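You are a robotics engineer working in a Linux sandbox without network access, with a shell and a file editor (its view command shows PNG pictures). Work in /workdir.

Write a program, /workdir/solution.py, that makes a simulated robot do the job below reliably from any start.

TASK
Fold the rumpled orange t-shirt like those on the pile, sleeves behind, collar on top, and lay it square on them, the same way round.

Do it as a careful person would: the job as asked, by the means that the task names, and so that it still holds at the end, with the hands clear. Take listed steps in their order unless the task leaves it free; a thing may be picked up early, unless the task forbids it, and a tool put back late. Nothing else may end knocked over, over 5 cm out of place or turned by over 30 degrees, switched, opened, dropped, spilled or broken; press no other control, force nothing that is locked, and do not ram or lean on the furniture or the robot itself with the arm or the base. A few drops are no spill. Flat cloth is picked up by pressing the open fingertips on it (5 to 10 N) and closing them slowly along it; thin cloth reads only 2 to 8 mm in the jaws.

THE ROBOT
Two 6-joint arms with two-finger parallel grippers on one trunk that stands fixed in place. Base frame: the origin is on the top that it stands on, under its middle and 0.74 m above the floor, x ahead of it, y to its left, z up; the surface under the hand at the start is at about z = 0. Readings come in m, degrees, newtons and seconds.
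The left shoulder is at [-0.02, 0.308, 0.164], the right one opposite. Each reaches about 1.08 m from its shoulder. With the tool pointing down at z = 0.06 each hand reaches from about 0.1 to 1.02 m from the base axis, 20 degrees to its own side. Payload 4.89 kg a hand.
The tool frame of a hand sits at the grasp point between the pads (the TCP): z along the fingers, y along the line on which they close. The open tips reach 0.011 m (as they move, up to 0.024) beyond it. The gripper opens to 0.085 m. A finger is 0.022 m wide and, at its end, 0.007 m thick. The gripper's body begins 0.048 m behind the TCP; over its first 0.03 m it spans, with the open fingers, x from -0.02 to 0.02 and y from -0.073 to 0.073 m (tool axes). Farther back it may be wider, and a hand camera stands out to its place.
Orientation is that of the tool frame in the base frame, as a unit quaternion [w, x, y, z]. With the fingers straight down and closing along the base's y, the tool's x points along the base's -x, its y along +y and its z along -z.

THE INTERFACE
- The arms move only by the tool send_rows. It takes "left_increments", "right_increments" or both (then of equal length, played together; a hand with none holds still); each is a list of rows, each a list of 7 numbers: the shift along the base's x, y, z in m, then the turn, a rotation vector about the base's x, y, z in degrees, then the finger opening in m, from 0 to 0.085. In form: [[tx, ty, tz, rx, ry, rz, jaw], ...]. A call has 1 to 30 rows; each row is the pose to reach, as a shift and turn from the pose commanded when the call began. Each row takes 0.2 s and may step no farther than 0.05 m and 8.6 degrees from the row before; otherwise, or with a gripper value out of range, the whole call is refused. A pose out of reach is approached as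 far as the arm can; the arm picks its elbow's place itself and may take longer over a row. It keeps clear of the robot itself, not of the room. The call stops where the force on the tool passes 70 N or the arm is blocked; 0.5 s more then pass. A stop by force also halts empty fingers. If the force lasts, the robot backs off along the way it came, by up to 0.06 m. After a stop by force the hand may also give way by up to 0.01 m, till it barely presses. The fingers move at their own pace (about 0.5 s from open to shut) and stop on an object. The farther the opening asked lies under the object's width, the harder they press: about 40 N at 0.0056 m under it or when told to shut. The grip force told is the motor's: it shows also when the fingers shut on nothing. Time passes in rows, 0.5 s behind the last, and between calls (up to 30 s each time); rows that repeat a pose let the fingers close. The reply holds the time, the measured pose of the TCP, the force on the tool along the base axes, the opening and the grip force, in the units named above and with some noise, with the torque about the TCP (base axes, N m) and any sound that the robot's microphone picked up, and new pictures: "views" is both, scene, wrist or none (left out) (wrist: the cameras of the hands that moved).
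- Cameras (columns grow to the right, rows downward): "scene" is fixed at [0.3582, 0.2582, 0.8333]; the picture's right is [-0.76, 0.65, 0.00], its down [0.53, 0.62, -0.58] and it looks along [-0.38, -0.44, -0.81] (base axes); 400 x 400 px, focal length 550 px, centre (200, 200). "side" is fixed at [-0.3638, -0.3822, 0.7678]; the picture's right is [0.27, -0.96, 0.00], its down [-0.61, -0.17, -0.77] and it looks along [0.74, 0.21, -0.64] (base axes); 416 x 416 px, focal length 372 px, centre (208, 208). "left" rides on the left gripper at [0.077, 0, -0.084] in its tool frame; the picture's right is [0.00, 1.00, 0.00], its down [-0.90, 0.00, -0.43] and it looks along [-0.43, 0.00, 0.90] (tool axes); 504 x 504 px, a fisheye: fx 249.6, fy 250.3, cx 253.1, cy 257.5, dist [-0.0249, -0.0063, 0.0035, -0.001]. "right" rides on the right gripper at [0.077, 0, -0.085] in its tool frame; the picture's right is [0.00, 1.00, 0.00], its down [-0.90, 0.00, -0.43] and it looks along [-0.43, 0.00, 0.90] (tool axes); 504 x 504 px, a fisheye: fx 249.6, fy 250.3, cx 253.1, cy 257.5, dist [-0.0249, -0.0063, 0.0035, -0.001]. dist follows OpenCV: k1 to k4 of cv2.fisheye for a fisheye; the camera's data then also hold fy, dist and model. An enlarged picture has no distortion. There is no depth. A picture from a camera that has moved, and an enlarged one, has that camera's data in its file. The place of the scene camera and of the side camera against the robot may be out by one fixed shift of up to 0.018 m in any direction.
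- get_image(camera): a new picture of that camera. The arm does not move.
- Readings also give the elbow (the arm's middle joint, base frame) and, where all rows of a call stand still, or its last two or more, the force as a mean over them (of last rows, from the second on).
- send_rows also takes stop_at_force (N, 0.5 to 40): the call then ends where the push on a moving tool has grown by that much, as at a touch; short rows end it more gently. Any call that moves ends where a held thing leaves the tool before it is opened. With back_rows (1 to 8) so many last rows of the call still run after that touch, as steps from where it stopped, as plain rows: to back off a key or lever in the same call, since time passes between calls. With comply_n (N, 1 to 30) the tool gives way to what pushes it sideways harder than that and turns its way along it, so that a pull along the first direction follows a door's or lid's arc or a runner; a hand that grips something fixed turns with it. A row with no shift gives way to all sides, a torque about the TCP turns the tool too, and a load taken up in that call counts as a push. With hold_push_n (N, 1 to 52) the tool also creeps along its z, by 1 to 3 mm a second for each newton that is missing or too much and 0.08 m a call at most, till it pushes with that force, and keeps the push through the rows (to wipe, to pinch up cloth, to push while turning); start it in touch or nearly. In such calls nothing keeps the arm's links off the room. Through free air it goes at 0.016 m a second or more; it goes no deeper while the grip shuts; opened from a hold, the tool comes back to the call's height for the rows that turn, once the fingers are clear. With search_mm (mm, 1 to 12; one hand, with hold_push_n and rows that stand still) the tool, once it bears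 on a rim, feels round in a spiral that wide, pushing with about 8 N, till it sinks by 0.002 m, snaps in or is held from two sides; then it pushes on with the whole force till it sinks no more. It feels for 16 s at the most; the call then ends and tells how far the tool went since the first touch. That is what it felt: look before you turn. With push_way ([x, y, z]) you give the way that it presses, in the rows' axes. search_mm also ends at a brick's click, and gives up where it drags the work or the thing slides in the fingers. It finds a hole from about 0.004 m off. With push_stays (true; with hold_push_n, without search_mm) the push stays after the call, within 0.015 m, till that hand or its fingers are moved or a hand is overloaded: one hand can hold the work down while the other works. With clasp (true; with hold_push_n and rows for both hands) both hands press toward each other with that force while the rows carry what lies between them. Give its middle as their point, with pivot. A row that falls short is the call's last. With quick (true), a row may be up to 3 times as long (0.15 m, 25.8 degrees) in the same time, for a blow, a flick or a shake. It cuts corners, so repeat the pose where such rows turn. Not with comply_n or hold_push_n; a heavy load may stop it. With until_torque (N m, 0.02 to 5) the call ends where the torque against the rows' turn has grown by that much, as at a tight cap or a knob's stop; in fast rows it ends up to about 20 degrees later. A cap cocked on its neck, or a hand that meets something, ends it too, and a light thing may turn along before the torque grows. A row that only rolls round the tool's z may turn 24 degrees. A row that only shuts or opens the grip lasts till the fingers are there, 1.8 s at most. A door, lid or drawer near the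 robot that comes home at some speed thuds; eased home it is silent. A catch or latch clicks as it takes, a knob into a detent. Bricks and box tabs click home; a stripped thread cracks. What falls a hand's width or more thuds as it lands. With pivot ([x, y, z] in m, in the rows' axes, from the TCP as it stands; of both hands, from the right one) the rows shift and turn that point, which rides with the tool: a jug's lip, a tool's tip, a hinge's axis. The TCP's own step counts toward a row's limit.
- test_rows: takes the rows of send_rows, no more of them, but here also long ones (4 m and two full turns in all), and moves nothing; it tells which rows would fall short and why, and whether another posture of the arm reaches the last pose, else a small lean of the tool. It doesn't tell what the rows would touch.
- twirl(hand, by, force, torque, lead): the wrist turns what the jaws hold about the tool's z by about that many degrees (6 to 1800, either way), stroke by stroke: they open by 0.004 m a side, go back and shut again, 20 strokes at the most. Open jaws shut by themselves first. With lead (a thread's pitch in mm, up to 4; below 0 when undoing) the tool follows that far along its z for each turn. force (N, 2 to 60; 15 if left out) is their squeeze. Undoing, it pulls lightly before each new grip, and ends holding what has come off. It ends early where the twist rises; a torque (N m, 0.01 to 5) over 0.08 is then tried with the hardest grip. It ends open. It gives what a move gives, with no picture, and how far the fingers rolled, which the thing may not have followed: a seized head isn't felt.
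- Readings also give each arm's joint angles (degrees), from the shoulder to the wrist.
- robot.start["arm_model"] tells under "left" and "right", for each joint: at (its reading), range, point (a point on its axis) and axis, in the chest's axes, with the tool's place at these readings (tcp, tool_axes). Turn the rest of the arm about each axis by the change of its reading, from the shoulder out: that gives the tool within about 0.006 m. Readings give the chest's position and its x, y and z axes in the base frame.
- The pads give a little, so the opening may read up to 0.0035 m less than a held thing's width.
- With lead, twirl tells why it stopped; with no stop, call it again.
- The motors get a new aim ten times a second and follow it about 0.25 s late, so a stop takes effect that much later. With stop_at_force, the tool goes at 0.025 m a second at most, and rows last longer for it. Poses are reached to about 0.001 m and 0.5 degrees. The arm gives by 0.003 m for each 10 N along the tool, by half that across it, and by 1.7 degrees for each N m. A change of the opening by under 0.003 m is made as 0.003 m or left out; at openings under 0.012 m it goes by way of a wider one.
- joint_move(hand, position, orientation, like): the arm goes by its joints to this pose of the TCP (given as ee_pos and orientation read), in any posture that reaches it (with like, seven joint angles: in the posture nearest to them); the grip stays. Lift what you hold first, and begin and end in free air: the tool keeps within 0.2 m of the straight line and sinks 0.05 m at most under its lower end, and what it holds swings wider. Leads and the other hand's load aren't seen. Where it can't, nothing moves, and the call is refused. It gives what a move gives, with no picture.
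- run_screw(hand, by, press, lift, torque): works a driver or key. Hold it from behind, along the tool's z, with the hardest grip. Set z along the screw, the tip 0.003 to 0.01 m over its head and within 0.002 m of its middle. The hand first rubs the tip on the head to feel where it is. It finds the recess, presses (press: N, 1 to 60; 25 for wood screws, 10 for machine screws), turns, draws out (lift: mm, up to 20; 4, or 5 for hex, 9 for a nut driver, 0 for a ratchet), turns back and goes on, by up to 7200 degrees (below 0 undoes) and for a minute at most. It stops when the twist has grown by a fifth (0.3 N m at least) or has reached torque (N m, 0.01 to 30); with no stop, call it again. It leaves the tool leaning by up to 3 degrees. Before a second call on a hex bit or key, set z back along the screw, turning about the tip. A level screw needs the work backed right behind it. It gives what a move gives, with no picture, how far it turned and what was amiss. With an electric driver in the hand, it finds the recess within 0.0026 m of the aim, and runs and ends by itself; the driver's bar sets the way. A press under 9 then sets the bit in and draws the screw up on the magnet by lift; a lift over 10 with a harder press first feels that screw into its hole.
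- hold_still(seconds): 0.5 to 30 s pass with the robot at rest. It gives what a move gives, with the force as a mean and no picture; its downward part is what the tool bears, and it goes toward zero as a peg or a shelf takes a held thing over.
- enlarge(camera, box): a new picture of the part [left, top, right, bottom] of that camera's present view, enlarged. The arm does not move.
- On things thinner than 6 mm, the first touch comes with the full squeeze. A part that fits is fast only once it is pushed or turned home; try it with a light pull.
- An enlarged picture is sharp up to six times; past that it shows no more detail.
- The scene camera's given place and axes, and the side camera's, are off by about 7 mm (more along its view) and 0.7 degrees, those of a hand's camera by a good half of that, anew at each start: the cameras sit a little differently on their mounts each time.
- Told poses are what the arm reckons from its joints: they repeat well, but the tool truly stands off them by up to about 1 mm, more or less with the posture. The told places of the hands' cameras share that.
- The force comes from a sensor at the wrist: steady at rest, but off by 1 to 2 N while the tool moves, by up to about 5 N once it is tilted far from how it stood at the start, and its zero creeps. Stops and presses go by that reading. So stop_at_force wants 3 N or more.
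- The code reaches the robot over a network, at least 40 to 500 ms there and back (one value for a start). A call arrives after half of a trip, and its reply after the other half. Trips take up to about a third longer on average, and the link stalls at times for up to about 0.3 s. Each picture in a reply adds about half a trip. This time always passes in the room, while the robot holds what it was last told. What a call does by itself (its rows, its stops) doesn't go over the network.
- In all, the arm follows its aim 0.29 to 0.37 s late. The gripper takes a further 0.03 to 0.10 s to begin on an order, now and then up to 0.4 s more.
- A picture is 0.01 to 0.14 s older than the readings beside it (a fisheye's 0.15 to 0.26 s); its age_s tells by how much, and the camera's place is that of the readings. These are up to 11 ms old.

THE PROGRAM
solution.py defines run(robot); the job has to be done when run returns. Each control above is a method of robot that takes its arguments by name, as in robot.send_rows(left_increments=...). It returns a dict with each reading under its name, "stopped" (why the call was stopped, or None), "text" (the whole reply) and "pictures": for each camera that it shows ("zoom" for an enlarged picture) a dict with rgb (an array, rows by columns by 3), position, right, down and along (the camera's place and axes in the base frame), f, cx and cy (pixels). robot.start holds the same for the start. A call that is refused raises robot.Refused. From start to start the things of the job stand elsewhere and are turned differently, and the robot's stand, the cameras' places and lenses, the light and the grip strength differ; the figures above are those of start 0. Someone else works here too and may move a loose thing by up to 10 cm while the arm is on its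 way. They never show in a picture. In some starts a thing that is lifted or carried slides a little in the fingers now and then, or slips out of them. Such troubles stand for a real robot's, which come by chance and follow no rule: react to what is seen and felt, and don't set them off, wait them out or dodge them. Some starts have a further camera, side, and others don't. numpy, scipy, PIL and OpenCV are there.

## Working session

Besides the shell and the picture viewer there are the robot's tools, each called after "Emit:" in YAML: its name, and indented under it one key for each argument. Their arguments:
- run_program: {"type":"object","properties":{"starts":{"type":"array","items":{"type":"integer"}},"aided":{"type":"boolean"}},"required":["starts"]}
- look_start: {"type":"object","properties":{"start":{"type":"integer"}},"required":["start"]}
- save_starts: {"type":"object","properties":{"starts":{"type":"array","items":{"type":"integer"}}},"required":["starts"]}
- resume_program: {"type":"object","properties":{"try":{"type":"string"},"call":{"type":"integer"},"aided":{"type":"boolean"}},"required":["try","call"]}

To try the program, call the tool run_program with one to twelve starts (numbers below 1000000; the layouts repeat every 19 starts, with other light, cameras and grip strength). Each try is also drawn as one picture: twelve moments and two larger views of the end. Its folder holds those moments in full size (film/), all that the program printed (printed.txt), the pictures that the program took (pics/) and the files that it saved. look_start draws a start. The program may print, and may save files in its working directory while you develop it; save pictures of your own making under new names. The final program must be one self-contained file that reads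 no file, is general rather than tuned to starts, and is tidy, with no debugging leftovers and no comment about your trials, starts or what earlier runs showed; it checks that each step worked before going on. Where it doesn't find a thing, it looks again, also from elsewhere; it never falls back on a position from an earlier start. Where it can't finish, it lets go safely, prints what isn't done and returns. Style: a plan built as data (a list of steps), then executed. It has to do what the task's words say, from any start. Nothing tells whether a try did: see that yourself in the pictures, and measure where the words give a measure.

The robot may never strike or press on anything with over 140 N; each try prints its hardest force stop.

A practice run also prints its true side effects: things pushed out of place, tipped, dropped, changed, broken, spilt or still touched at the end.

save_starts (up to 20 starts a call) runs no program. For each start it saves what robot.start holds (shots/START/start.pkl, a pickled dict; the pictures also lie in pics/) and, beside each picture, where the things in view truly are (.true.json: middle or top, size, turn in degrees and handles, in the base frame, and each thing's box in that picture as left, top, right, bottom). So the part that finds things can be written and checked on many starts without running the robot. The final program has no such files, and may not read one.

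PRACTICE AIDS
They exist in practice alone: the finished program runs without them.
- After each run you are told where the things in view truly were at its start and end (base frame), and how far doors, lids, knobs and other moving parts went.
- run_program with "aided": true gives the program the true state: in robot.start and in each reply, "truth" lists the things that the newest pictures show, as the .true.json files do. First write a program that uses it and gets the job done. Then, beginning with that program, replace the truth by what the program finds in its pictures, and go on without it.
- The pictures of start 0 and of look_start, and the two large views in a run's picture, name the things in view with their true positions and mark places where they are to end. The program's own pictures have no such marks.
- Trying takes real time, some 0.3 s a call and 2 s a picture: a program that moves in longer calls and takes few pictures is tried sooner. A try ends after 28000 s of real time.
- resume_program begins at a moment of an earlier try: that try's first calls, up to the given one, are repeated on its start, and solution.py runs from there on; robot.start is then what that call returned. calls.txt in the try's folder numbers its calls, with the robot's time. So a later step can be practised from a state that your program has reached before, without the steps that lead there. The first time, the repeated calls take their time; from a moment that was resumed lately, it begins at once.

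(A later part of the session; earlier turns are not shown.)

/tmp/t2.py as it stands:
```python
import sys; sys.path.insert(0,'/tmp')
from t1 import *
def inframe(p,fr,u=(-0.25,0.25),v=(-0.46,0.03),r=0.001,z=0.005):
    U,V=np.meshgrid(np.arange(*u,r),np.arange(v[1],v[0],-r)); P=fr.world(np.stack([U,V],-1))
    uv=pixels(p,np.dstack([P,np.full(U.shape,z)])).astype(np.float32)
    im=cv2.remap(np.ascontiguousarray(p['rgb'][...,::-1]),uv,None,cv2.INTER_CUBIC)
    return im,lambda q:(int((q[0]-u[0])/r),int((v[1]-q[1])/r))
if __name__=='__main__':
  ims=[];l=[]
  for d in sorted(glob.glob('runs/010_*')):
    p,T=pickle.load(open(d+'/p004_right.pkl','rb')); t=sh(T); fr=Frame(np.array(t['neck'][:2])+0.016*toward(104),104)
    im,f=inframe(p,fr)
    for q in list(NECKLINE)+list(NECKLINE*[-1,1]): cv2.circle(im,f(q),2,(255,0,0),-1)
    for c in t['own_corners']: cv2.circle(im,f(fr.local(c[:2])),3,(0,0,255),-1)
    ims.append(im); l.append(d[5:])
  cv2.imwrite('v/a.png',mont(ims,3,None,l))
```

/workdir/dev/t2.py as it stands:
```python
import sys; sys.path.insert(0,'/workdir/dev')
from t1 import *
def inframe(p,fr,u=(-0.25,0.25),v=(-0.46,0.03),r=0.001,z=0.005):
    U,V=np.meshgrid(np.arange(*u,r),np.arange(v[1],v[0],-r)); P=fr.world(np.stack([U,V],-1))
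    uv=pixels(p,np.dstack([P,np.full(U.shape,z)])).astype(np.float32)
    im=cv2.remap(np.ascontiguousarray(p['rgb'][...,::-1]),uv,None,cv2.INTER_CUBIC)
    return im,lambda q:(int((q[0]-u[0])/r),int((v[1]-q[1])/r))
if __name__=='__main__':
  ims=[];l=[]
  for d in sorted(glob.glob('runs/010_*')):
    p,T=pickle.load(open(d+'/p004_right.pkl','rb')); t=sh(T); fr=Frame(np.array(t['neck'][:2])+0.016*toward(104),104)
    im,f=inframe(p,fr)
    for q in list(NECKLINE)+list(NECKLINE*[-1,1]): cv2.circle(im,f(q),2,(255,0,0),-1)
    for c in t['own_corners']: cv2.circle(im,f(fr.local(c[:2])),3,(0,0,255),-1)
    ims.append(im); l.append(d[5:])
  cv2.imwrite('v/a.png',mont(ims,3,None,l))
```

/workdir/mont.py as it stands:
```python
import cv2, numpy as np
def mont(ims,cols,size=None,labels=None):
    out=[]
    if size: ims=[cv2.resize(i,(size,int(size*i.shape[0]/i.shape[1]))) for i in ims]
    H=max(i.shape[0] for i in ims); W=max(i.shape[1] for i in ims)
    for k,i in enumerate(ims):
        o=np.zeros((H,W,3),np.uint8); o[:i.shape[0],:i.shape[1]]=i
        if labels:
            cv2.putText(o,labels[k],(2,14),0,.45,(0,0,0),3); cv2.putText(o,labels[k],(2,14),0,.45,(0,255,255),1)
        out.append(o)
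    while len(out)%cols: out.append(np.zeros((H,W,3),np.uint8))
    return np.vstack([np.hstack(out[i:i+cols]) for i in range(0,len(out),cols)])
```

Emit:
run_program:
  starts: [57,58,59,60,61,64,65,66,67,68,72,73]
  aided: true

```text
start 57: the program ran to its end; ended at 155 s after 63 calls; force stops 0; side effects: shirt pile was pushed out of place; shirt pile is still touched; picture: runs/020_start57/film.png
truly, at the start (base frame, m): orange t-shirt middle [0.213, -0.163, 0.026], its own corners (two of the hem, then the upper outer ends) [[0.222, -0.146, 0.001], [0.16, -0.172, 0.001], [0.122, -0.189, 0.005], [0.295, -0.107, 0.001]], the middle of its top edge [0.099, -0.148, 0.001], 24% lying open; folded orange t-shirt middle [0.121, -0.683, 0.052], turned -106.0 degrees; folded orange t-shirt middle [0.13, -0.691, 0.031], turned -105.0 degrees; yellow plug middle [0.164, 0.022, 0.008], turned -90.0 degrees; folded orange t-shirt middle [0.125, -0.683, 0.01], turned -107.0 degrees; wiring chart middle [0.497, 0.38, 0.133], turned -90.0 degrees; yellow plug middle [0.164, 0.13, 0.008], turned -90.0 degrees
truly, at the end (base frame, m): orange t-shirt middle [0.304, -0.129, 0.014], its own corners (two of the hem, then the upper outer ends) [[0.304, -0.026, 0.005], [0.277, -0.042, 0.004], [0.293, -0.112, 0.034], [0.284, -0.135, 0.018]], the middle of its top edge [0.281, -0.026, 0.002], 25% lying open; folded orange t-shirt middle [0.32, -0.674, 0.01], turned -78.0 degrees; folded orange t-shirt middle [0.343, -0.678, 0.031], turned -76.0 degrees; folded orange t-shirt middle [0.34, -0.683, 0.052], turned -78.0 degrees; yellow plug middle [0.164, 0.13, 0.008], turned -90.0 degrees; white plug middle [0.166, 0.174, 0.008], turned -90.0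 degrees; yellow plug middle [0.164, 0.022, 0.008], turned -90.0 degrees; yellow lead middle [0.13, 0.076, 0.003]; wiring chart middle [0.497, 0.38, 0.133], turned -90.0 degrees; white plug middle [0.166, 0.282, 0.008], turned -90.0 degrees; white lead middle [0.13, 0.229, 0.003]

start 58: the program ran to its end; ended at 145 s after 63 calls; force stops 0; side effects: shirt pile was pushed out of place; picture: runs/020_start58/film.png
truly, at the start (base frame, m): orange t-shirt middle [0.15, -0.148, 0.026], its own corners (two of the hem, then the upper outer ends) [[0.162, -0.133, 0.001], [0.096, -0.146, 0.001], [0.055, -0.154, 0.005], [0.241, -0.11, 0.001]], the middle of its top edge [0.041, -0.109, 0.001], 24% lying open; yellow plug middle [0.164, 0.022, 0.008], turned -90.0 degrees; folded orange t-shirt middle [0.153, -0.624, 0.052], turned -79.0 degrees; folded orange t-shirt middle [0.165, -0.619, 0.031], turned -78.0 degrees; yellow plug middle [0.164, 0.13, 0.008], turned -90.0 degrees; yellow lead middle [0.13, 0.076, 0.003]; folded orange t-shirt middle [0.158, -0.615, 0.01], turned -80.0 degrees; white plug middle [0.166, 0.174, 0.008], turned -90.0 degrees
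truly, at the end (base frame, m): orange t-shirt middle [0.3, -0.12, 0.013], its own corners (two of the hem, then the upper outer ends) [[0.288, -0.023, 0.004], [0.246, -0.03, 0.005], [0.262, -0.099, 0.019], [0.318, -0.128, 0.018]], the middle of its top edge [0.278, -0.017, 0.002], 26% lying open; folded orange t-shirt middle [0.32, -0.557, 0.052], turned -61.0 degrees; folded orange t-shirt middle [0.312, -0.558, 0.01], turned -62.0 degrees; folded orange t-shirt middle [0.327, -0.559, 0.031], turned -60.0 degrees; yellow plug middle [0.164, 0.13, 0.008], turned -90.0 degrees; white plug middle [0.166, 0.174, 0.008], turned -90.0 degrees; yellow plug middle [0.164, 0.022, 0.008], turned -90.0 degrees; yellow lead middle [0.13, 0.076, 0.003]; wiring chart middle [0.497, 0.38, 0.133], turned -90.0 degrees; white plug middle [0.166, 0.282, 0.008], turned -90.0 degrees; white lead middle [0.13, 0.229, 0.003]

start 59: the program ran to its end; ended at 161 s after 70 calls; force stops 0; side effects: shirt pile was pushed out of place; picture: runs/020_start59/film.png
truly, at the start (base frame, m): orange t-shirt middle [0.255, -0.073, 0.026], its own corners (two of the hem, then the upper outer ends) [[0.261, -0.056, 0.001], [0.204, -0.091, 0.001], [0.169, -0.113, 0.005], [0.327, -0.006, 0.001]], the middle of its top edge [0.14, -0.076, 0.001], 24% lying open; yellow plug middle [0.214, 0.072, 0.008], turned -90.0 degrees; yellow lead middle [0.18, 0.126, 0.003]; yellow plug middle [0.214, 0.18, 0.008], turned -90.0 degrees
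truly, at the end (base frame, m): orange t-shirt middle [0.328, -0.131, 0.014], its own corners (two of the hem, then the upper outer ends) [[0.355, -0.012, 0.006], [0.274, -0.032, 0.005], [0.301, -0.102, 0.025], [0.339, -0.15, 0.026]], the middle of its top edge [0.308, -0.03, 0.002], 27% lying open; yellow plug middle [0.214, 0.072, 0.008], turned -90.0 degrees; yellow plug middle [0.214, 0.18, 0.008], turned -90.0 degrees; white plug middle [0.216, 0.224, 0.008], turned -90.0 degrees; yellow lead middle [0.18, 0.126, 0.003]; white lead middle [0.18, 0.279, 0.003]; white plug middle [0.216, 0.332, 0.008], turned -90.0 degrees; wiring chart middle [0.547, 0.43, 0.133], turned -90.0 degrees

start 60: the program ran to its end; ended at 188 s after 78 calls; force stops 0; side effects: shirt pile was pushed out of place; picture: runs/020_start60/film.png
truly, at the start (base frame, m): orange t-shirt middle [0.122, -0.167, 0.026], its own corners (two of the hem, then the upper outer ends) [[0.125, -0.148, 0.001], [0.076, -0.193, 0.001], [0.045, -0.222, 0.005], [0.18, -0.087, 0.001]], the middle of its top edge [0.01, -0.191, 0.001], 24% lying open; yellow plug middle [0.164, -0.028, 0.008], turned -90.0 degrees; folded orange t-shirt middle [0.17, -0.738, 0.052], turned -104.0 degrees; folded orange t-shirt middle [0.179, -0.748, 0.031], turned -103.0 degrees; yellow plug middle [0.164, 0.08, 0.008], turned -90.0 degrees; folded orange t-shirt middle [0.174, -0.739, 0.01], turned -105.0 degrees; yellow lead middle [0.13, 0.026, 0.003]; white plug middle [0.167, 0.124, 0.008], turned -90.0 degrees
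truly, at the end (base frame, m): orange t-shirt middle [0.324, -0.466, 0.078], its own corners (two of the hem, then the upper outer ends) [[0.396, -0.409, 0.069], [0.323, -0.543, 0.085], [0.378, -0.547, 0.063], [0.356, -0.51, 0.078]], the middle of its top edge [0.446, -0.468, 0.064], 30% lying open; folded orange t-shirt middle [0.339, -0.473, 0.052], turned -100.0 degrees; folded orange t-shirt middle [0.349, -0.482, 0.031], turned -100.0 degrees; folded orange t-shirt middle [0.347, -0.477, 0.01], turned -102.0 degrees; yellow plug middle [0.164, -0.028, 0.008], turned -90.0 degrees

start 61: the program ran to its end; ended at 228 s after 88 calls; force stops 0; side effects: shirt pile was pushed out of place; picture: runs/020_start61/film.png
truly, at the start (base frame, m): orange t-shirt middle [0.215, -0.12, 0.026], its own corners (two of the hem, then the upper outer ends) [[0.223, -0.103, 0.001], [0.164, -0.135, 0.001], [0.127, -0.155, 0.005], [0.292, -0.057, 0.001]], the middle of its top edge [0.1, -0.116, 0.001], 24% lying open; folded orange t-shirt middle [0.109, -0.682, 0.052], turned -88.0 degrees; folded orange t-shirt middle [0.122, -0.682, 0.031], turned -87.0 degrees; folded orange t-shirt middle [0.115, -0.679, 0.01], turned -90.0 degrees; yellow plug middle [0.164, 0.022, 0.008], turned -90.0 degrees; yellow plug middle [0.164, 0.13, 0.008], turned -90.0 degrees; wiring chart middle [0.497, 0.38, 0.133], turned -90.0 degrees
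truly, at the end (base frame, m): orange t-shirt middle [0.314, -0.454, 0.077], its own corners (two of the hem, then the upper outer ends) [[0.367, -0.373, 0.066], [0.374, -0.496, 0.07], [0.354, -0.456, 0.065], [0.33, -0.446, 0.083]], the middle of its top edge [0.437, -0.435, 0.064], 29% lying open; folded orange t-shirt middle [0.329, -0.459, 0.052], turned -87.0 degrees; folded orange t-shirt middle [0.342, -0.456, 0.031], turned -86.0 degrees; folded orange t-shirt middle [0.339, -0.453, 0.01], turned -87.0 degrees; yellow plug middle [0.164, 0.022, 0.008], turned -90.0 degrees

start 64: the program ran to its end; ended at 205 s after 78 calls; force stops 0; side effects: shirt pile was pushed out of place; picture: runs/020_start64/film.png
truly, at the start (base frame, m): orange t-shirt middle [0.217, -0.18, 0.026], its own corners (two of the hem, then the upper outer ends) [[0.227, -0.164, 0.001], [0.164, -0.186, 0.001], [0.124, -0.2, 0.005], [0.302, -0.13, 0.001]], the middle of its top edge [0.104, -0.158, 0.001], 23% lying open; yellow plug middle [0.164, 0.022, 0.008], turned -90.0 degrees; yellow plug middle [0.164, 0.13, 0.008], turned -90.0 degrees; yellow lead middle [0.13, 0.076, 0.003]
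truly, at the end (base frame, m): orange t-shirt middle [0.316, -0.447, 0.076], its own corners (two of the hem, then the upper outer ends) [[0.384, -0.338, 0.063], [0.403, -0.534, 0.075], [0.375, -0.49, 0.078], [0.335, -0.413, 0.07]], the middle of its top edge [0.426, -0.412, 0.064], 31% lying open; folded orange t-shirt middle [0.331, -0.449, 0.052], turned -76.0 degrees; folded orange t-shirt middle [0.342, -0.446, 0.031], turned -75.0 degrees; folded orange t-shirt middle [0.316, -0.448, 0.01], turned -76.0 degrees

start 65: the program ran to its end; ended at 106 s after 48 calls; force stops 0; side effects: promo tee is still touched; picture: runs/020_start65/film.png
truly, at the start (base frame, m): orange t-shirt middle [0.249, -0.133, 0.026], its own corners (two of the hem, then the upper outer ends) [[0.262, -0.12, 0.001], [0.195, -0.127, 0.001], [0.154, -0.132, 0.005], [0.343, -0.103, 0.001]], the middle of its top edge [0.144, -0.086, 0.001], 24% lying open; yellow plug middle [0.214, 0.072, 0.008], turned -90.0 degrees; folded orange t-shirt middle [0.169, -0.613, 0.052], turned -80.0 degrees; folded orange t-shirt middle [0.182, -0.608, 0.031], turned -79.0 degrees; folded orange t-shirt middle [0.175, -0.604, 0.01], turned -81.0 degrees; yellow lead middle [0.18, 0.126, 0.003]; yellow plug middle [0.214, 0.18, 0.008], turned -90.0 degrees
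truly, at the end (base frame, m): orange t-shirt middle [0.326, -0.229, 0.007], its own corners (two of the hem, then the upper outer ends) [[0.437, -0.428, 0.019], [0.266, -0.475, 0.012], [0.181, -0.18, 0.001], [0.316, -0.14, 0.02]], the middle of its top edge [0.298, -0.035, 0.002], 71% lying open; folded orange t-shirt middle [0.182, -0.608, 0.031], turned -79.0 degrees; folded orange t-shirt middle [0.169, -0.613, 0.052], turned -80.0 degrees; folded orange t-shirt middle [0.175, -0.604, 0.01], turned -81.0 degrees; yellow plug middle [0.214, 0.072, 0.008], turned -90.0 degrees; yellow lead middle [0.18, 0.126, 0.003]; yellow plug middle [0.214, 0.18, 0.008], turned -90.0 degrees; white plug middle [0.216, 0.224, 0.008], turned -90.0 degrees; white lead middle [0.18, 0.279, 0.003]

start 66: the program ran to its end; ended at 192 s after 80 calls; force stops 0; side effects: shirt pile was pushed out of place; picture: runs/020_start66/film.png
truly, at the start (base frame, m): orange t-shirt middle [0.103, -0.155, 0.026], its own corners (two of the hem, then the upper outer ends) [[0.109, -0.137, 0.001], [0.052, -0.174, 0.001], [0.017, -0.197, 0.005], [0.173, -0.086, 0.001]], the middle of its top edge [-0.012, -0.16, 0.001], 24% lying open; yellow plug middle [0.164, -0.028, 0.008], turned -90.0 degrees; yellow plug middle [0.164, 0.08, 0.008], turned -90.0 degrees; white plug middle [0.167, 0.124, 0.008], turned -90.0 degrees; yellow lead middle [0.13, 0.026, 0.003]
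truly, at the end (base frame, m): orange t-shirt middle [0.305, -0.481, 0.077], its own corners (two of the hem, then the upper outer ends) [[0.362, -0.427, 0.073], [0.376, -0.496, 0.07], [0.341, -0.473, 0.075], [0.34, -0.489, 0.078]], the middle of its top edge [0.431, -0.46, 0.063], 27% lying open; folded orange t-shirt middle [0.318, -0.475, 0.052], turned -78.0 degrees; folded orange t-shirt middle [0.33, -0.47, 0.031], turned -77.0 degrees; folded orange t-shirt middle [0.326, -0.467, 0.01], turned -78.0 degrees; yellow plug middle [0.164, -0.028, 0.008], turned -90.0 degrees

start 67: the program ran to its end; ended at 179 s after 73 calls; force stops 0; side effects: shirt pile was pushed out of place; picture: runs/020_start67/film.png
truly, at the start (base frame, m): orange t-shirt middle [0.171, -0.208, 0.026], its own corners (two of the hem, then the upper outer ends) [[0.182, -0.193, 0.001], [0.118, -0.211, 0.001], [0.077, -0.222, 0.005], [0.26, -0.164, 0.001]], the middle of its top edge [0.06, -0.178, 0.001], 24% lying open; yellow plug middle [0.164, 0.022, 0.008], turned -90.0 degrees; yellow plug middle [0.164, 0.13, 0.008], turned -90.0 degrees
truly, at the end (base frame, m): orange t-shirt middle [0.302, -0.142, 0.015], its own corners (two of the hem, then the upper outer ends) [[0.291, -0.044, 0.004], [0.228, -0.093, 0.011], [0.268, -0.127, 0.02], [0.323, -0.134, 0.018]], the middle of its top edge [0.272, -0.04, 0.002], 25% lying open; yellow plug middle [0.164, 0.13, 0.008], turned -90.0 degrees; white plug middle [0.167, 0.174, 0.008], turned -90.0 degrees; yellow plug middle [0.164, 0.022, 0.008], turned -90.0 degrees; yellow lead middle [0.13, 0.076, 0.003]; wiring chart middle [0.497, 0.38, 0.133], turned -90.0 degrees; white plug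 middle [0.167, 0.282, 0.008], turned -90.0 degrees; white lead middle [0.13, 0.229, 0.003]; folded orange t-shirt middle [0.285, -0.437, 0.052], turned -28.0 degrees

start 68: the program ran to its end; ended at 174 s after 65 calls; force stops 0; side effects: shirt pile was pushed out of place; picture: runs/020_start68/film.png
truly, at the start (base frame, m): orange t-shirt middle [0.182, -0.215, 0.026], its own corners (two of the hem, then the upper outer ends) [[0.188, -0.197, 0.001], [0.131, -0.233, 0.001], [0.096, -0.256, 0.005], [0.253, -0.147, 0.001]], the middle of its top edge [0.067, -0.219, 0.001], 24% lying open
truly, at the end (base frame, m): orange t-shirt middle [0.301, -0.141, 0.015], its own corners (two of the hem, then the upper outer ends) [[0.278, -0.032, 0.002], [0.269, -0.059, 0.003], [0.288, -0.123, 0.029], [0.307, -0.152, 0.017]], the middle of its top edge [0.267, -0.044, 0.002], 24% lying open; folded orange t-shirt middle [0.261, -0.497, 0.01], turned -30.0 degrees; folded orange t-shirt middle [0.287, -0.479, 0.031], turned -30.0 degrees; folded orange t-shirt middle [0.297, -0.477, 0.052], turned -33.0 degrees; yellow plug middle [0.164, 0.13, 0.008], turned -90.0 degrees; white plug middle [0.166, 0.174, 0.008], turned -90.0 degrees; yellow plug middle [0.164, 0.022, 0.008], turned -90.0 degrees; yellow lead middle [0.13, 0.076, 0.003]; wiring chart middle [0.497, 0.38, 0.133], turned -90.0 degrees; white plug middle [0.166, 0.282, 0.008], turned -90.0 degrees; white lead middle [0.13, 0.229, 0.003]

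start 72: the program ran to its end; ended at 202 s after 78 calls; force stops 0; side effects: shirt pile was pushed out of place; picture: runs/020_start72/film.png
truly, at the start (base frame, m): orange t-shirt middle [0.164, -0.159, 0.026], its own corners (two of the hem, then the upper outer ends) [[0.175, -0.144, 0.001], [0.11, -0.16, 0.001], [0.069, -0.17, 0.005], [0.253, -0.117, 0.001]], the middle of its top edge [0.053, -0.125, 0.001], 24% lying open; folded orange t-shirt middle [0.194, -0.648, 0.052], turned -69.0 degrees; folded orange t-shirt middle [0.204, -0.649, 0.031], turned -67.0 degrees; folded orange t-shirt middle [0.197, -0.644, 0.01], turned -70.0 degrees; yellow plug middle [0.214, 0.072, 0.008], turned -90.0 degrees; yellow lead middle [0.18, 0.126, 0.003]
truly, at the end (base frame, m): orange t-shirt middle [0.372, -0.47, 0.073], its own corners (two of the hem, then the upper outer ends) [[0.398, -0.358, 0.064], [0.454, -0.521, 0.064], [0.463, -0.482, 0.063], [0.415, -0.449, 0.073]], the middle of its top edge [0.472, -0.41, 0.064], 35% lying open; folded orange t-shirt middle [0.375, -0.466, 0.052], turned -66.0 degrees; folded orange t-shirt middle [0.385, -0.467, 0.031], turned -65.0 degrees; folded orange t-shirt middle [0.38, -0.465, 0.01], turned -67.0 degrees

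start 73: the program ran to its end; ended at 108 s after 48 calls; force stops 0; side effects: promo tee is still touched; picture: runs/020_start73/film.png
truly, at the start (base frame, m): orange t-shirt middle [0.241, -0.134, 0.026], its own corners (two of the hem, then the upper outer ends) [[0.252, -0.119, 0.001], [0.187, -0.135, 0.001], [0.146, -0.145, 0.005], [0.33, -0.092, 0.001]], the middle of its top edge [0.13, -0.101, 0.001], 24% lying open; folded orange t-shirt middle [0.226, -0.602, 0.052], turned -71.0 degrees; folded orange t-shirt middle [0.237, -0.601, 0.031], turned -70.0 degrees; folded orange t-shirt middle [0.23, -0.596, 0.01], turned -73.0 degrees; yellow plug middle [0.214, 0.072, 0.008], turned -90.0 degrees; yellow plug middle [0.214, 0.18, 0.008], turned -90.0 degrees; yellow lead middle [0.18, 0.126, 0.003]; white plug middle [0.216, 0.224, 0.008], turned -90.0 degrees
truly, at the end (base frame, m): orange t-shirt middle [0.323, -0.231, 0.005], its own corners (two of the hem, then the upper outer ends) [[0.436, -0.428, 0.01], [0.254, -0.479, 0.005], [0.166, -0.181, 0.001], [0.301, -0.136, 0.025]], the middle of its top edge [0.299, -0.033, 0.002], 74% lying open; yellow plug middle [0.214, 0.072, 0.008], turned -90.0 degrees; yellow lead middle [0.18, 0.126, 0.003]; folded orange t-shirt middle [0.226, -0.602, 0.052], turned -71.0 degrees; folded orange t-shirt middle [0.23, -0.596, 0.01], turned -73.0 degrees; folded orange t-shirt middle [0.237, -0.601, 0.031], turned -70.0 degrees; yellow plug middle [0.214, 0.18, 0.008], turned -90.0 degrees; white plug middle [0.216, 0.224, 0.008], turned -90.0 degrees
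```

```bash
cd /workdir; cat > last.sh <<'E'
#!/bin/bash
for d in runs/$1_*; do echo "== ${d#*start} $(grep -o "VARIANT {[^}]*}" $d/log.txt | cut -c9-)"; grep -h "${2:-^   !\|Setback:\|Error\|Refused\|False$\|clearance -0.0[1-9]\|clearance -0.00[6-9]}" $d/log.txt | cut -c1-${3:-170}; done
E
./last.sh 020
```

```text
== 57 {'spring': 0.009, 'inset': 0.028}
   ! stopped in row 23 (right hand): the held thing left the tool; the commanded pose is now the measured one
<run_path>.Setback: an arm stopped short: stopped in row 23 (right hand): the held thing left the tool; the commanded pose is now the measured one
== 58 {'spring': 0.004, 'inset': 0.028}
   ! stopped in row 24 (right hand): the held thing left the tool; the commanded pose is now the measured one
<run_path>.Setback: an arm stopped short: stopped in row 24 (right hand): the held thing left the tool; the commanded pose is now the measured one
== 59 {'spring': 0.004, 'inset': 0.017}
STEP slide the pile out to both hands False
== 60 {'spring': 0.009, 'inset': 0.028}
   ! left hand out of reach, approached as far as the arm can: row 2 (row 2: the arm would meet the other arm; short by 0.044 m and 0.0 degrees)
   ! right hand out of reach, approached as far as the arm can: row 2 (row 2: the arm would meet the other arm; short by 0.01 m and 0.0 degrees)
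<run_path>.Setback: an arm stopped short: out of reach
== 61 {'spring': 0.009, 'inset': 0.028}
STEP fold the far side in False
   ! left hand out of reach, approached as far as the arm can: row 2 (row 2: the arm would meet the other arm; short by 0.003 m and 0.0 degrees)
   ! right hand out of reach, approached as far as the arm can: row 2 (row 2: the arm would meet the other arm; short by 0.014 m and 2.0 degrees)
<run_path>.Setback: an arm stopped short: out of reach
== 64 {'spring': 0.004, 'inset': 0.028}
   ! left hand out of reach, approached as far as the arm can: row 2 (row 2: the arm would meet the other arm; short by 0.016 m and 6.0 degrees)
   ! right hand out of reach, approached as far as the arm can: row 2 (row 2: the arm would meet the other arm; short by 0.006 m and 6.0 degrees)
<run_path>.Setback: an arm stopped short: out of reach
== 65 {'spring': 0.004, 'inset': 0.017}
   ! right hand out of reach, approached as far as the arm can: row 15 (row 15: the arm would meet the robot's body; short by 0.014 m and 2.0 degrees)
<run_path>.Setback: an arm stopped short: out of reach
== 66 {'spring': 0.009, 'inset': 0.028}
   clearance -0.018 ['<lambda>', 'fold_side', 'take_and_lay', 'pinch'] left node 9/9 clutter [ 0.12 -0.24  0.01] -95 [ -3. -32.]
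   clearance -0.018 ['<lambda>', 'fold_side', 'take_and_lay', 'carry'] left node 0/5 clutter [ 0.12 -0.24  0.01] -95 [ -3. -32.]
   ! left hand out of reach, approached as far as the arm can: row 4 (row 4: the arm would meet the other arm; short by 0.017 m and 5.0 degrees)
<run_path>.Setback: an arm stopped short: out of reach
== 67 {'spring': 0.009, 'inset': 0.028}
   clearance -0.011 ['survey', 'travel'] right node 0/6 wall [ 0.53 -0.58  0.25] 0 [ 0. -0.]
STEP slide the pile out to both hands False
== 68 {'spring': 0.004, 'inset': 0.017}
   ! right hand out of reach, approached as far as the arm can: row 28 (row 28: the arm would meet the robot's body; short by 0.038 m and 0.0 degrees)
   ! stopped in row 28 (right hand): the held thing left the tool; the commanded pose is now the measured one
<run_path>.Setback: an arm stopped short: stopped in row 28 (right hand): the held thing left the tool; the commanded pose is now the measured one
== 72 {'spring': 0.004, 'inset': 0.017}
   ! left hand out of reach, approached as far as the arm can: row 5 (row 5: the arm would meet the other arm; short by 0.032 m and 7.0 degrees)
<run_path>.Setback: an arm stopped short: out of reach
== 73 {'spring': 0.004, 'inset': 0.028}
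   clearance -0.015 ['<lambda>', 'fold_side', 'take_and_lay', 'pinch'] right node 7/7 own [ 0.26 -0.45  0.01] -97 [ 2. 16.]
   ! right hand out of reach, approached as far as the arm can: row 7 (row 7: the arm would meet the other arm; short by 0.007 m and 4.0 degrees)
<run_path>.Setback: an arm stopped short: out of reach
```

```bash
cd /workdir && python3 show.py 020 2:11 0.0028 57,58,59,60,61,64 && cp v/a.png v/b.png && python3 show.py 020 2:11 0.0028 65,66,67,68,72,73
```

```text
(no output)
```

View /workdir/v/b.png

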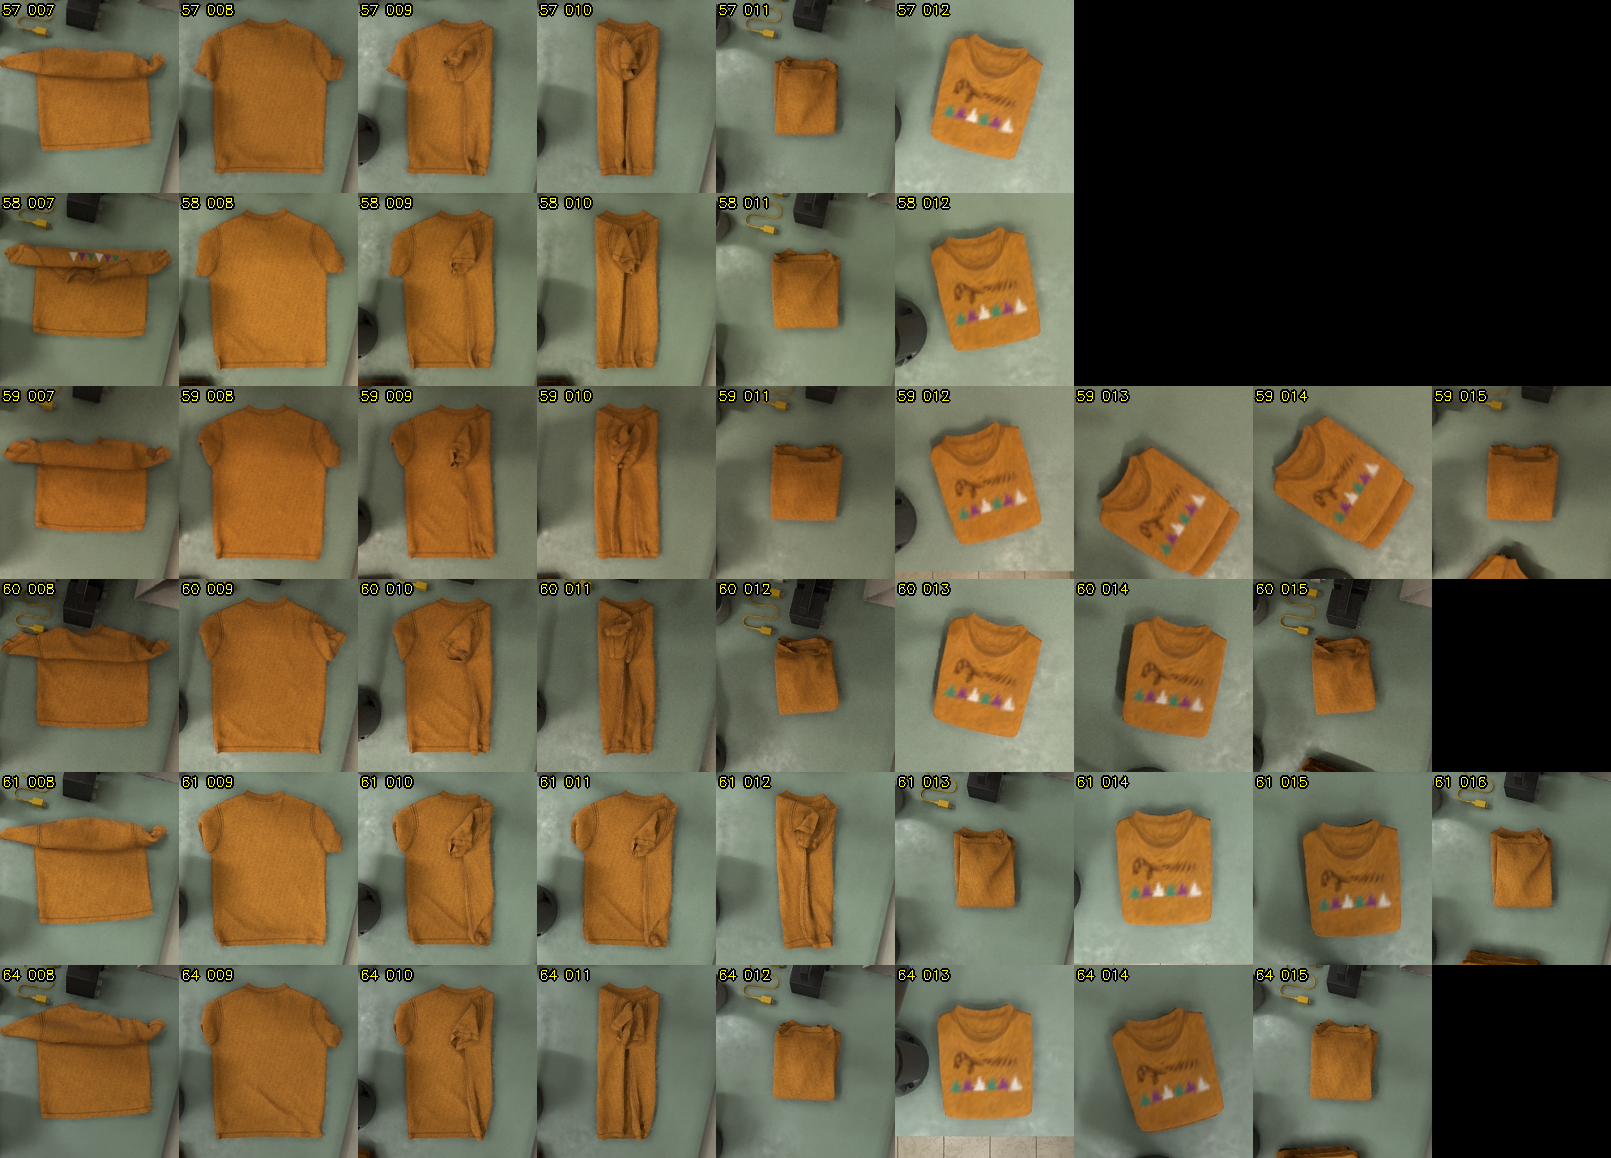

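View /workdir/v/a.png

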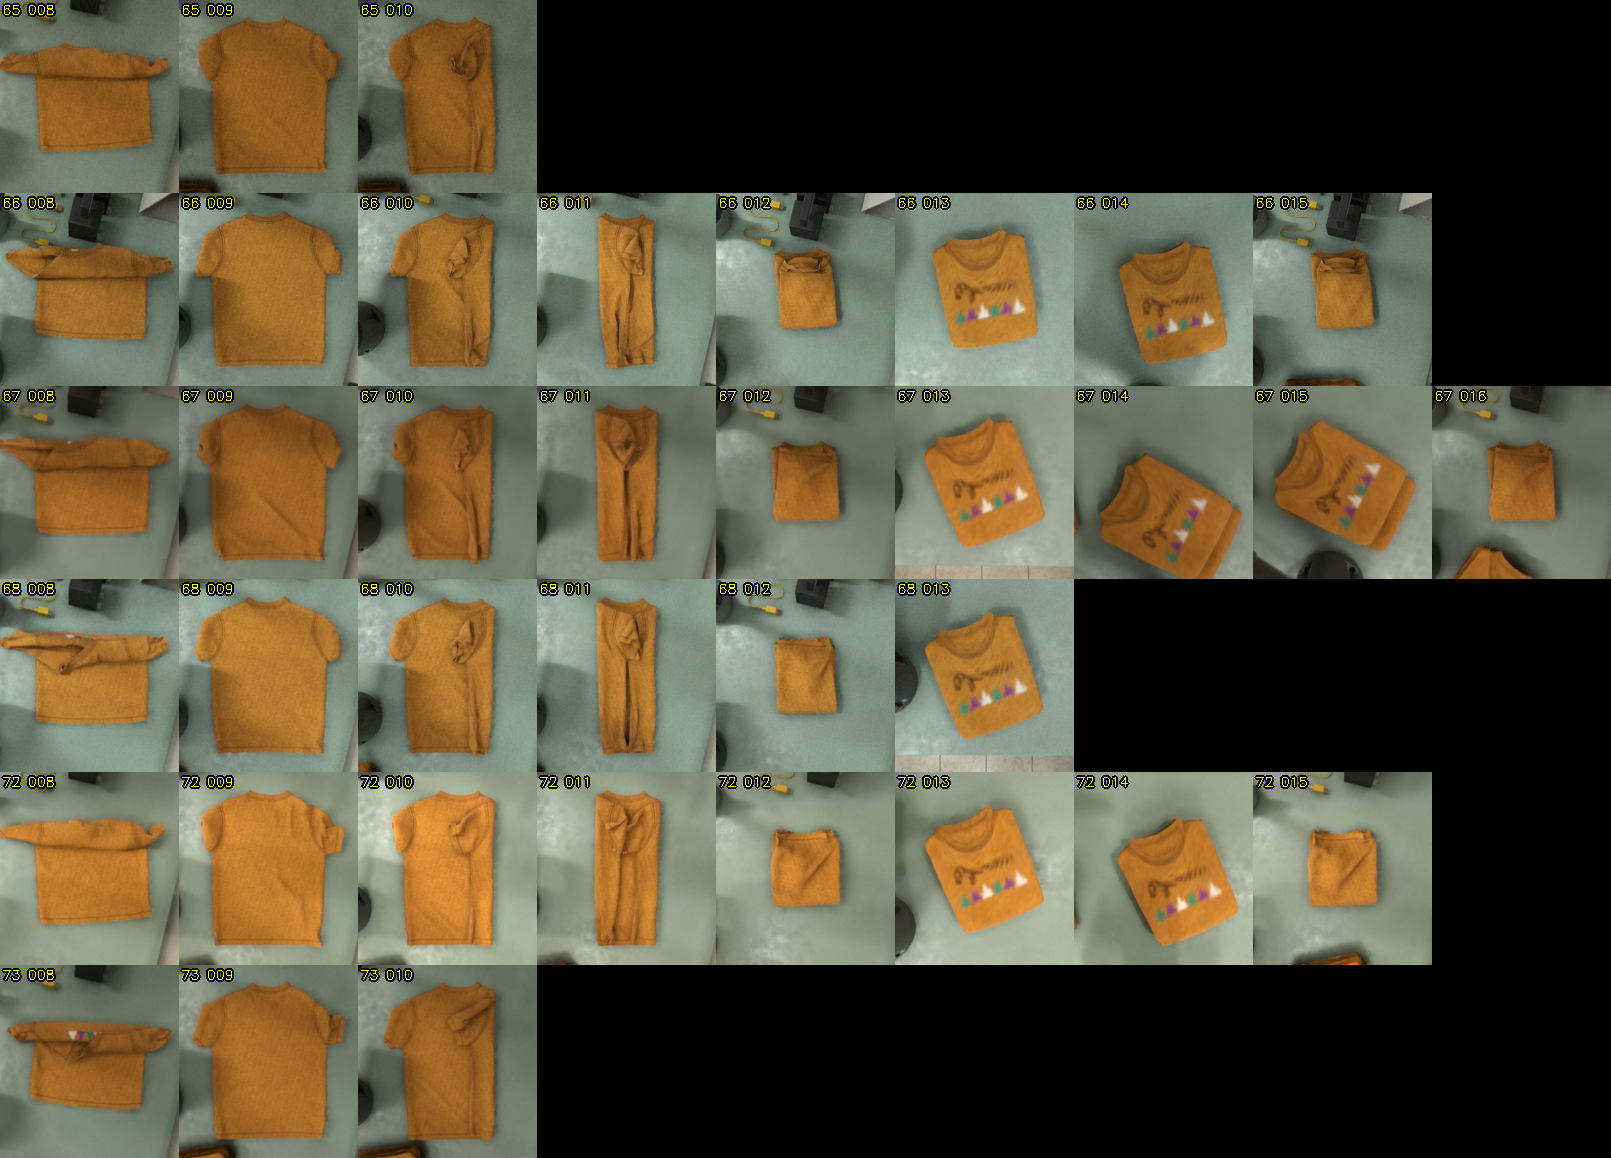

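```bash
cd /workdir && for s in 57 58 59 67 68 64 72; do echo == $s; awk '/MARK 5/{f=1} f' runs/020_start$s/log.txt | grep '^#' | head -8 | cut -c1-150| sed 's/real=[0-9]* cpu=[0-9.]* //'; done; awk '/MARK packet/{f=1} f' runs/013_start38/log.txt | grep '^#' | head -7 | cut -c1-150; ls runs/020_start57/film
```

```text
== 57
#60 t=145.3 n=1 L [0.339, 0.12, 0.323] F[0.1, 0.3, -0.2] w0.0848 g0.0 
#61 t=149.0 n=13 R [0.195, -0.682, 0.302] F[-0.9, -0.2, -0.3] w0.0851 g0.0 
#62 pic 12 right ([0.121, -0.683, 0.052], -106.0) ([0.13, -0.691, 0.031], -105.0) ([0.125, -0.683, 0.01], -107.0)
#63 t=154.8 n=26 R [0.191, -0.705, 0.031] F[0.1, -1.5, 2.0] w0.0563 g0.1 stopped in row 23 (right hand): the held thing left the tool;
== 58
#60 t=135.7 n=1 L [0.339, 0.12, 0.322] F[-0.2, 0.2, 0.3] w0.0853 g0.0 
#61 t=138.9 n=12 R [0.222, -0.626, 0.303] F[-0.3, -0.2, 0.0] w0.0853 g0.0 
#62 pic 12 right ([0.153, -0.624, 0.052], -79.0) ([0.165, -0.619, 0.031], -78.0) ([0.158, -0.615, 0.01], -80.0)
#63 t=144.7 n=25 R [0.192, -0.621, 0.085] F[-0.3, -0.2, -0.6] w0.0542 g0.1 stopped in row 24 (right hand): the held thing left the too
== 59
#60 t=137.4 n=1 L [0.385, 0.12, 0.322] F[0.0, -0.9, -0.4] w0.085 g0.1 
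#61 t=140.6 n=12 R [0.222, -0.651, 0.302] F[1.3, 0.9, -0.3] w0.085 g0.0 
#62 pic 12 right ([0.147, -0.652, 0.052], -75.0) ([0.158, -0.648, 0.031], -74.0) ([0.151, -0.643, 0.01], -77.0)
#63 t=147.1 n=27 R [0.244, -0.629, 0.137] F[0.0, -0.2, 0.1] w0.054 g0.0 
#64 t=153.5 n=28 R [0.401, -0.578, 0.137] F[1.0, -0.2, -0.4] w0.054 g0.1 
#65 t=156.5 n=11 R [0.467, -0.441, 0.302] F[0.4, 0.4, 0.0] w0.0853 g0.0 
#66 pic 13 right ([0.336, -0.439, 0.052], -35.0) ([0.326, -0.445, 0.031], -33.0) ([0.303, -0.477, 0.01], -34.0)
#67 t=158.1 n=3 R [0.406, -0.452, 0.303] F[0.6, 0.0, 0.1] w0.085 g0.1 
== 67
#63 t=153.6 n=1 L [0.339, 0.12, 0.323] F[0.3, 0.0, 0.3] w0.084 g0.0 
#64 t=157.1 n=13 R [0.148, -0.679, 0.302] F[0.4, -0.4, -1.3] w0.0843 g0.0 
#65 pic 13 right ([0.081, -0.676, 0.052], -69.0) ([0.091, -0.676, 0.031], -68.0) ([0.084, -0.671, 0.01], -71.0)
#66 t=164.2 n=28 R [0.2, -0.634, 0.136] F[-0.4, 0.8, -0.9] w0.0549 g0.0 
#67 t=170.9 n=28 R [0.358, -0.582, 0.137] F[0.9, -0.6, 0.3] w0.0549 g0.1 
#68 t=173.8 n=10 R [0.42, -0.44, 0.303] F[0.7, -1.1, -0.2] w0.0851 g0.0 
#69 pic 14 right ([0.285, -0.437, 0.052], -28.0) ([0.276, -0.438, 0.031], -24.0) ([0.255, -0.472, 0.01], -26.0)
#70 t=175.8 n=3 R [0.356, -0.45, 0.303] F[1.0, 0.0, -0.5] w0.0851 g0.0 
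== 68
#62 t=162.8 n=1 L [0.335, 0.12, 0.323] F[-0.2, -0.1, 0.1] w0.0853 g0.1 
#63 t=166.6 n=13 R [0.147, -0.644, 0.302] F[0.0, 0.4, 0.1] w0.0853 g0.0 
#64 pic 13 right ([0.076, -0.643, 0.052], -70.0) ([0.087, -0.643, 0.031], -69.0) ([0.08, -0.638, 0.01], -72.0)
#65 t=174.0 n=28 R [0.198, -0.598, 0.093] F[0.1, -1.2, -0.6] w0.0551 g0.0 stopped in row 28 (right hand): the held thing left the tool
== 64
#62 t=152.7 n=1 L [0.337, 0.12, 0.322] F[0.2, -0.6, -0.1] w0.0847 g0.1 
#63 t=156.1 n=12 R [0.137, -0.621, 0.302] F[-0.2, -0.3, 0.3] w0.0847 g0.1 
#64 pic 13 right ([0.063, -0.622, 0.052], -89.0) ([0.076, -0.622, 0.031], -88.0) ([0.067, -0.619, 0.01], -90.0)
#65 t=163.6 n=29 R [0.188, -0.626, 0.136] F[-0.4, -0.9, -0.2] w0.0547 g0.0 
#66 t=170.7 n=30 R [0.342, -0.578, 0.137] F[-0.8, 0.1, -0.4] w0.0547 g0.1 
#67 t=174.3 n=13 R [0.419, -0.44, 0.303] F[-0.5, -0.3, 0.3] w0.0851 g0.1 
#68 pic 14 right ([0.329, -0.449, 0.052], -76.0) ([0.34, -0.446, 0.031], -75.0) ([0.315, -0.448, 0.01], -76.0)
#69 t=177.4 n=7 L [0.337, 0.121, 0.322] F[0.5, -0.3, -0.1] w0.0847 g0.2 R [0.386, -0.122, 0.372] F[-0.5, -0.2, -0.2] w0.0851 g0.0 
== 72
#62 t=154.0 n=1 L [0.391, 0.119, 0.322] F[-0.1, 0.2, -0.8] w0.0851 g0.2 
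#63 t=157.4 n=12 R [0.267, -0.651, 0.303] F[-0.4, 1.6, 0.4] w0.0848 g0.0 
#64 pic 13 right ([0.194, -0.648, 0.052], -69.0) ([0.204, -0.649, 0.031], -67.0) ([0.197, -0.644, 0.01], -70.0)
#65 t=163.8 n=25 R [0.254, -0.624, 0.136] F[-2.4, 0.7, 0.0] w0.0547 g0.1 
#66 t=170.4 n=28 R [0.412, -0.582, 0.137] F[-1.1, -0.2, 1.2] w0.0547 g0.0 
#67 t=173.3 n=10 R [0.473, -0.44, 0.303] F[-1.0, 0.4, 0.3] w0.0851 g0.0 
#68 pic 14 right ([0.375, -0.466, 0.052], -66.0) ([0.385, -0.467, 0.031], -65.0) ([0.38, -0.465, 0.01], -67.0)
#69 t=176.3 n=7 L [0.391, 0.12, 0.322] F[-0.3, -0.4, -0.1] w0.0851 g0.0 R [0.406, -0.127, 0.372] F[0.0, 0.4, 0.5] w0.0851 g0.0 
#59 t=128.9 real=1 cpu=0.1 n=1 L [0.341, 0.12, 0.323] F[0.9, -0.3, -0.3] w0.084 g0.1 
#60 t=132.2 real=4 cpu=0.0 n=13 R [0.198, -0.682, 0.303] F[1.2, 0.7, 0.1] w0.0848 g0.0 
#61 pic 12 right ([0.121, -0.683, 0.052], -106.0) ([0.13, -0.691, 0.031], -105.0) ([0.125, -0.683, 0.01], -107.0)
#62 t=138.2 real=11 cpu=0.2 n=25 R [0.188, -0.706, 0.136] F[1.6, -0.5, -0.2] w0.0547 g0.1 
#63 t=145.0 real=12 cpu=0.0 n=30 R [0.331, -0.592, 0.025] F[0.5, -0.8, -0.2] w0.0547 g0.0 
#64 t=146.5 real=2 cpu=0.0 n=4 R [0.324, -0.611, 0.138] F[0.6, 0.3, -0.3] w0.0547 g0.0 
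#65 t=149.6 real=4 cpu=0.0 n=11 R [0.413, -0.469, 0.302] F[0.3, 0.4, -1.0] w0.0853 g0.0 
00_0s.png
01_11s.png
02_24s.png
03_41s.png
04_54s.png
05_65s.png
06_86s.png
07_98s.png
08_114s.png
09_128s.png
10_144s.png
11_155s.png
```

```bash
cd /workdir && python3 - <<'E'
import cv2,glob
from mont import mont
ims=[]
for s in (57,58,68):
    im=cv2.imread(f'runs/020_start{s}/film.png'); ims+=[im[600:1000,120:520],im[600:1000,760:1160]]
cv2.imwrite('v/a.png',mont(ims,4,None,['']*6))
E
```

```text
(no output)
```

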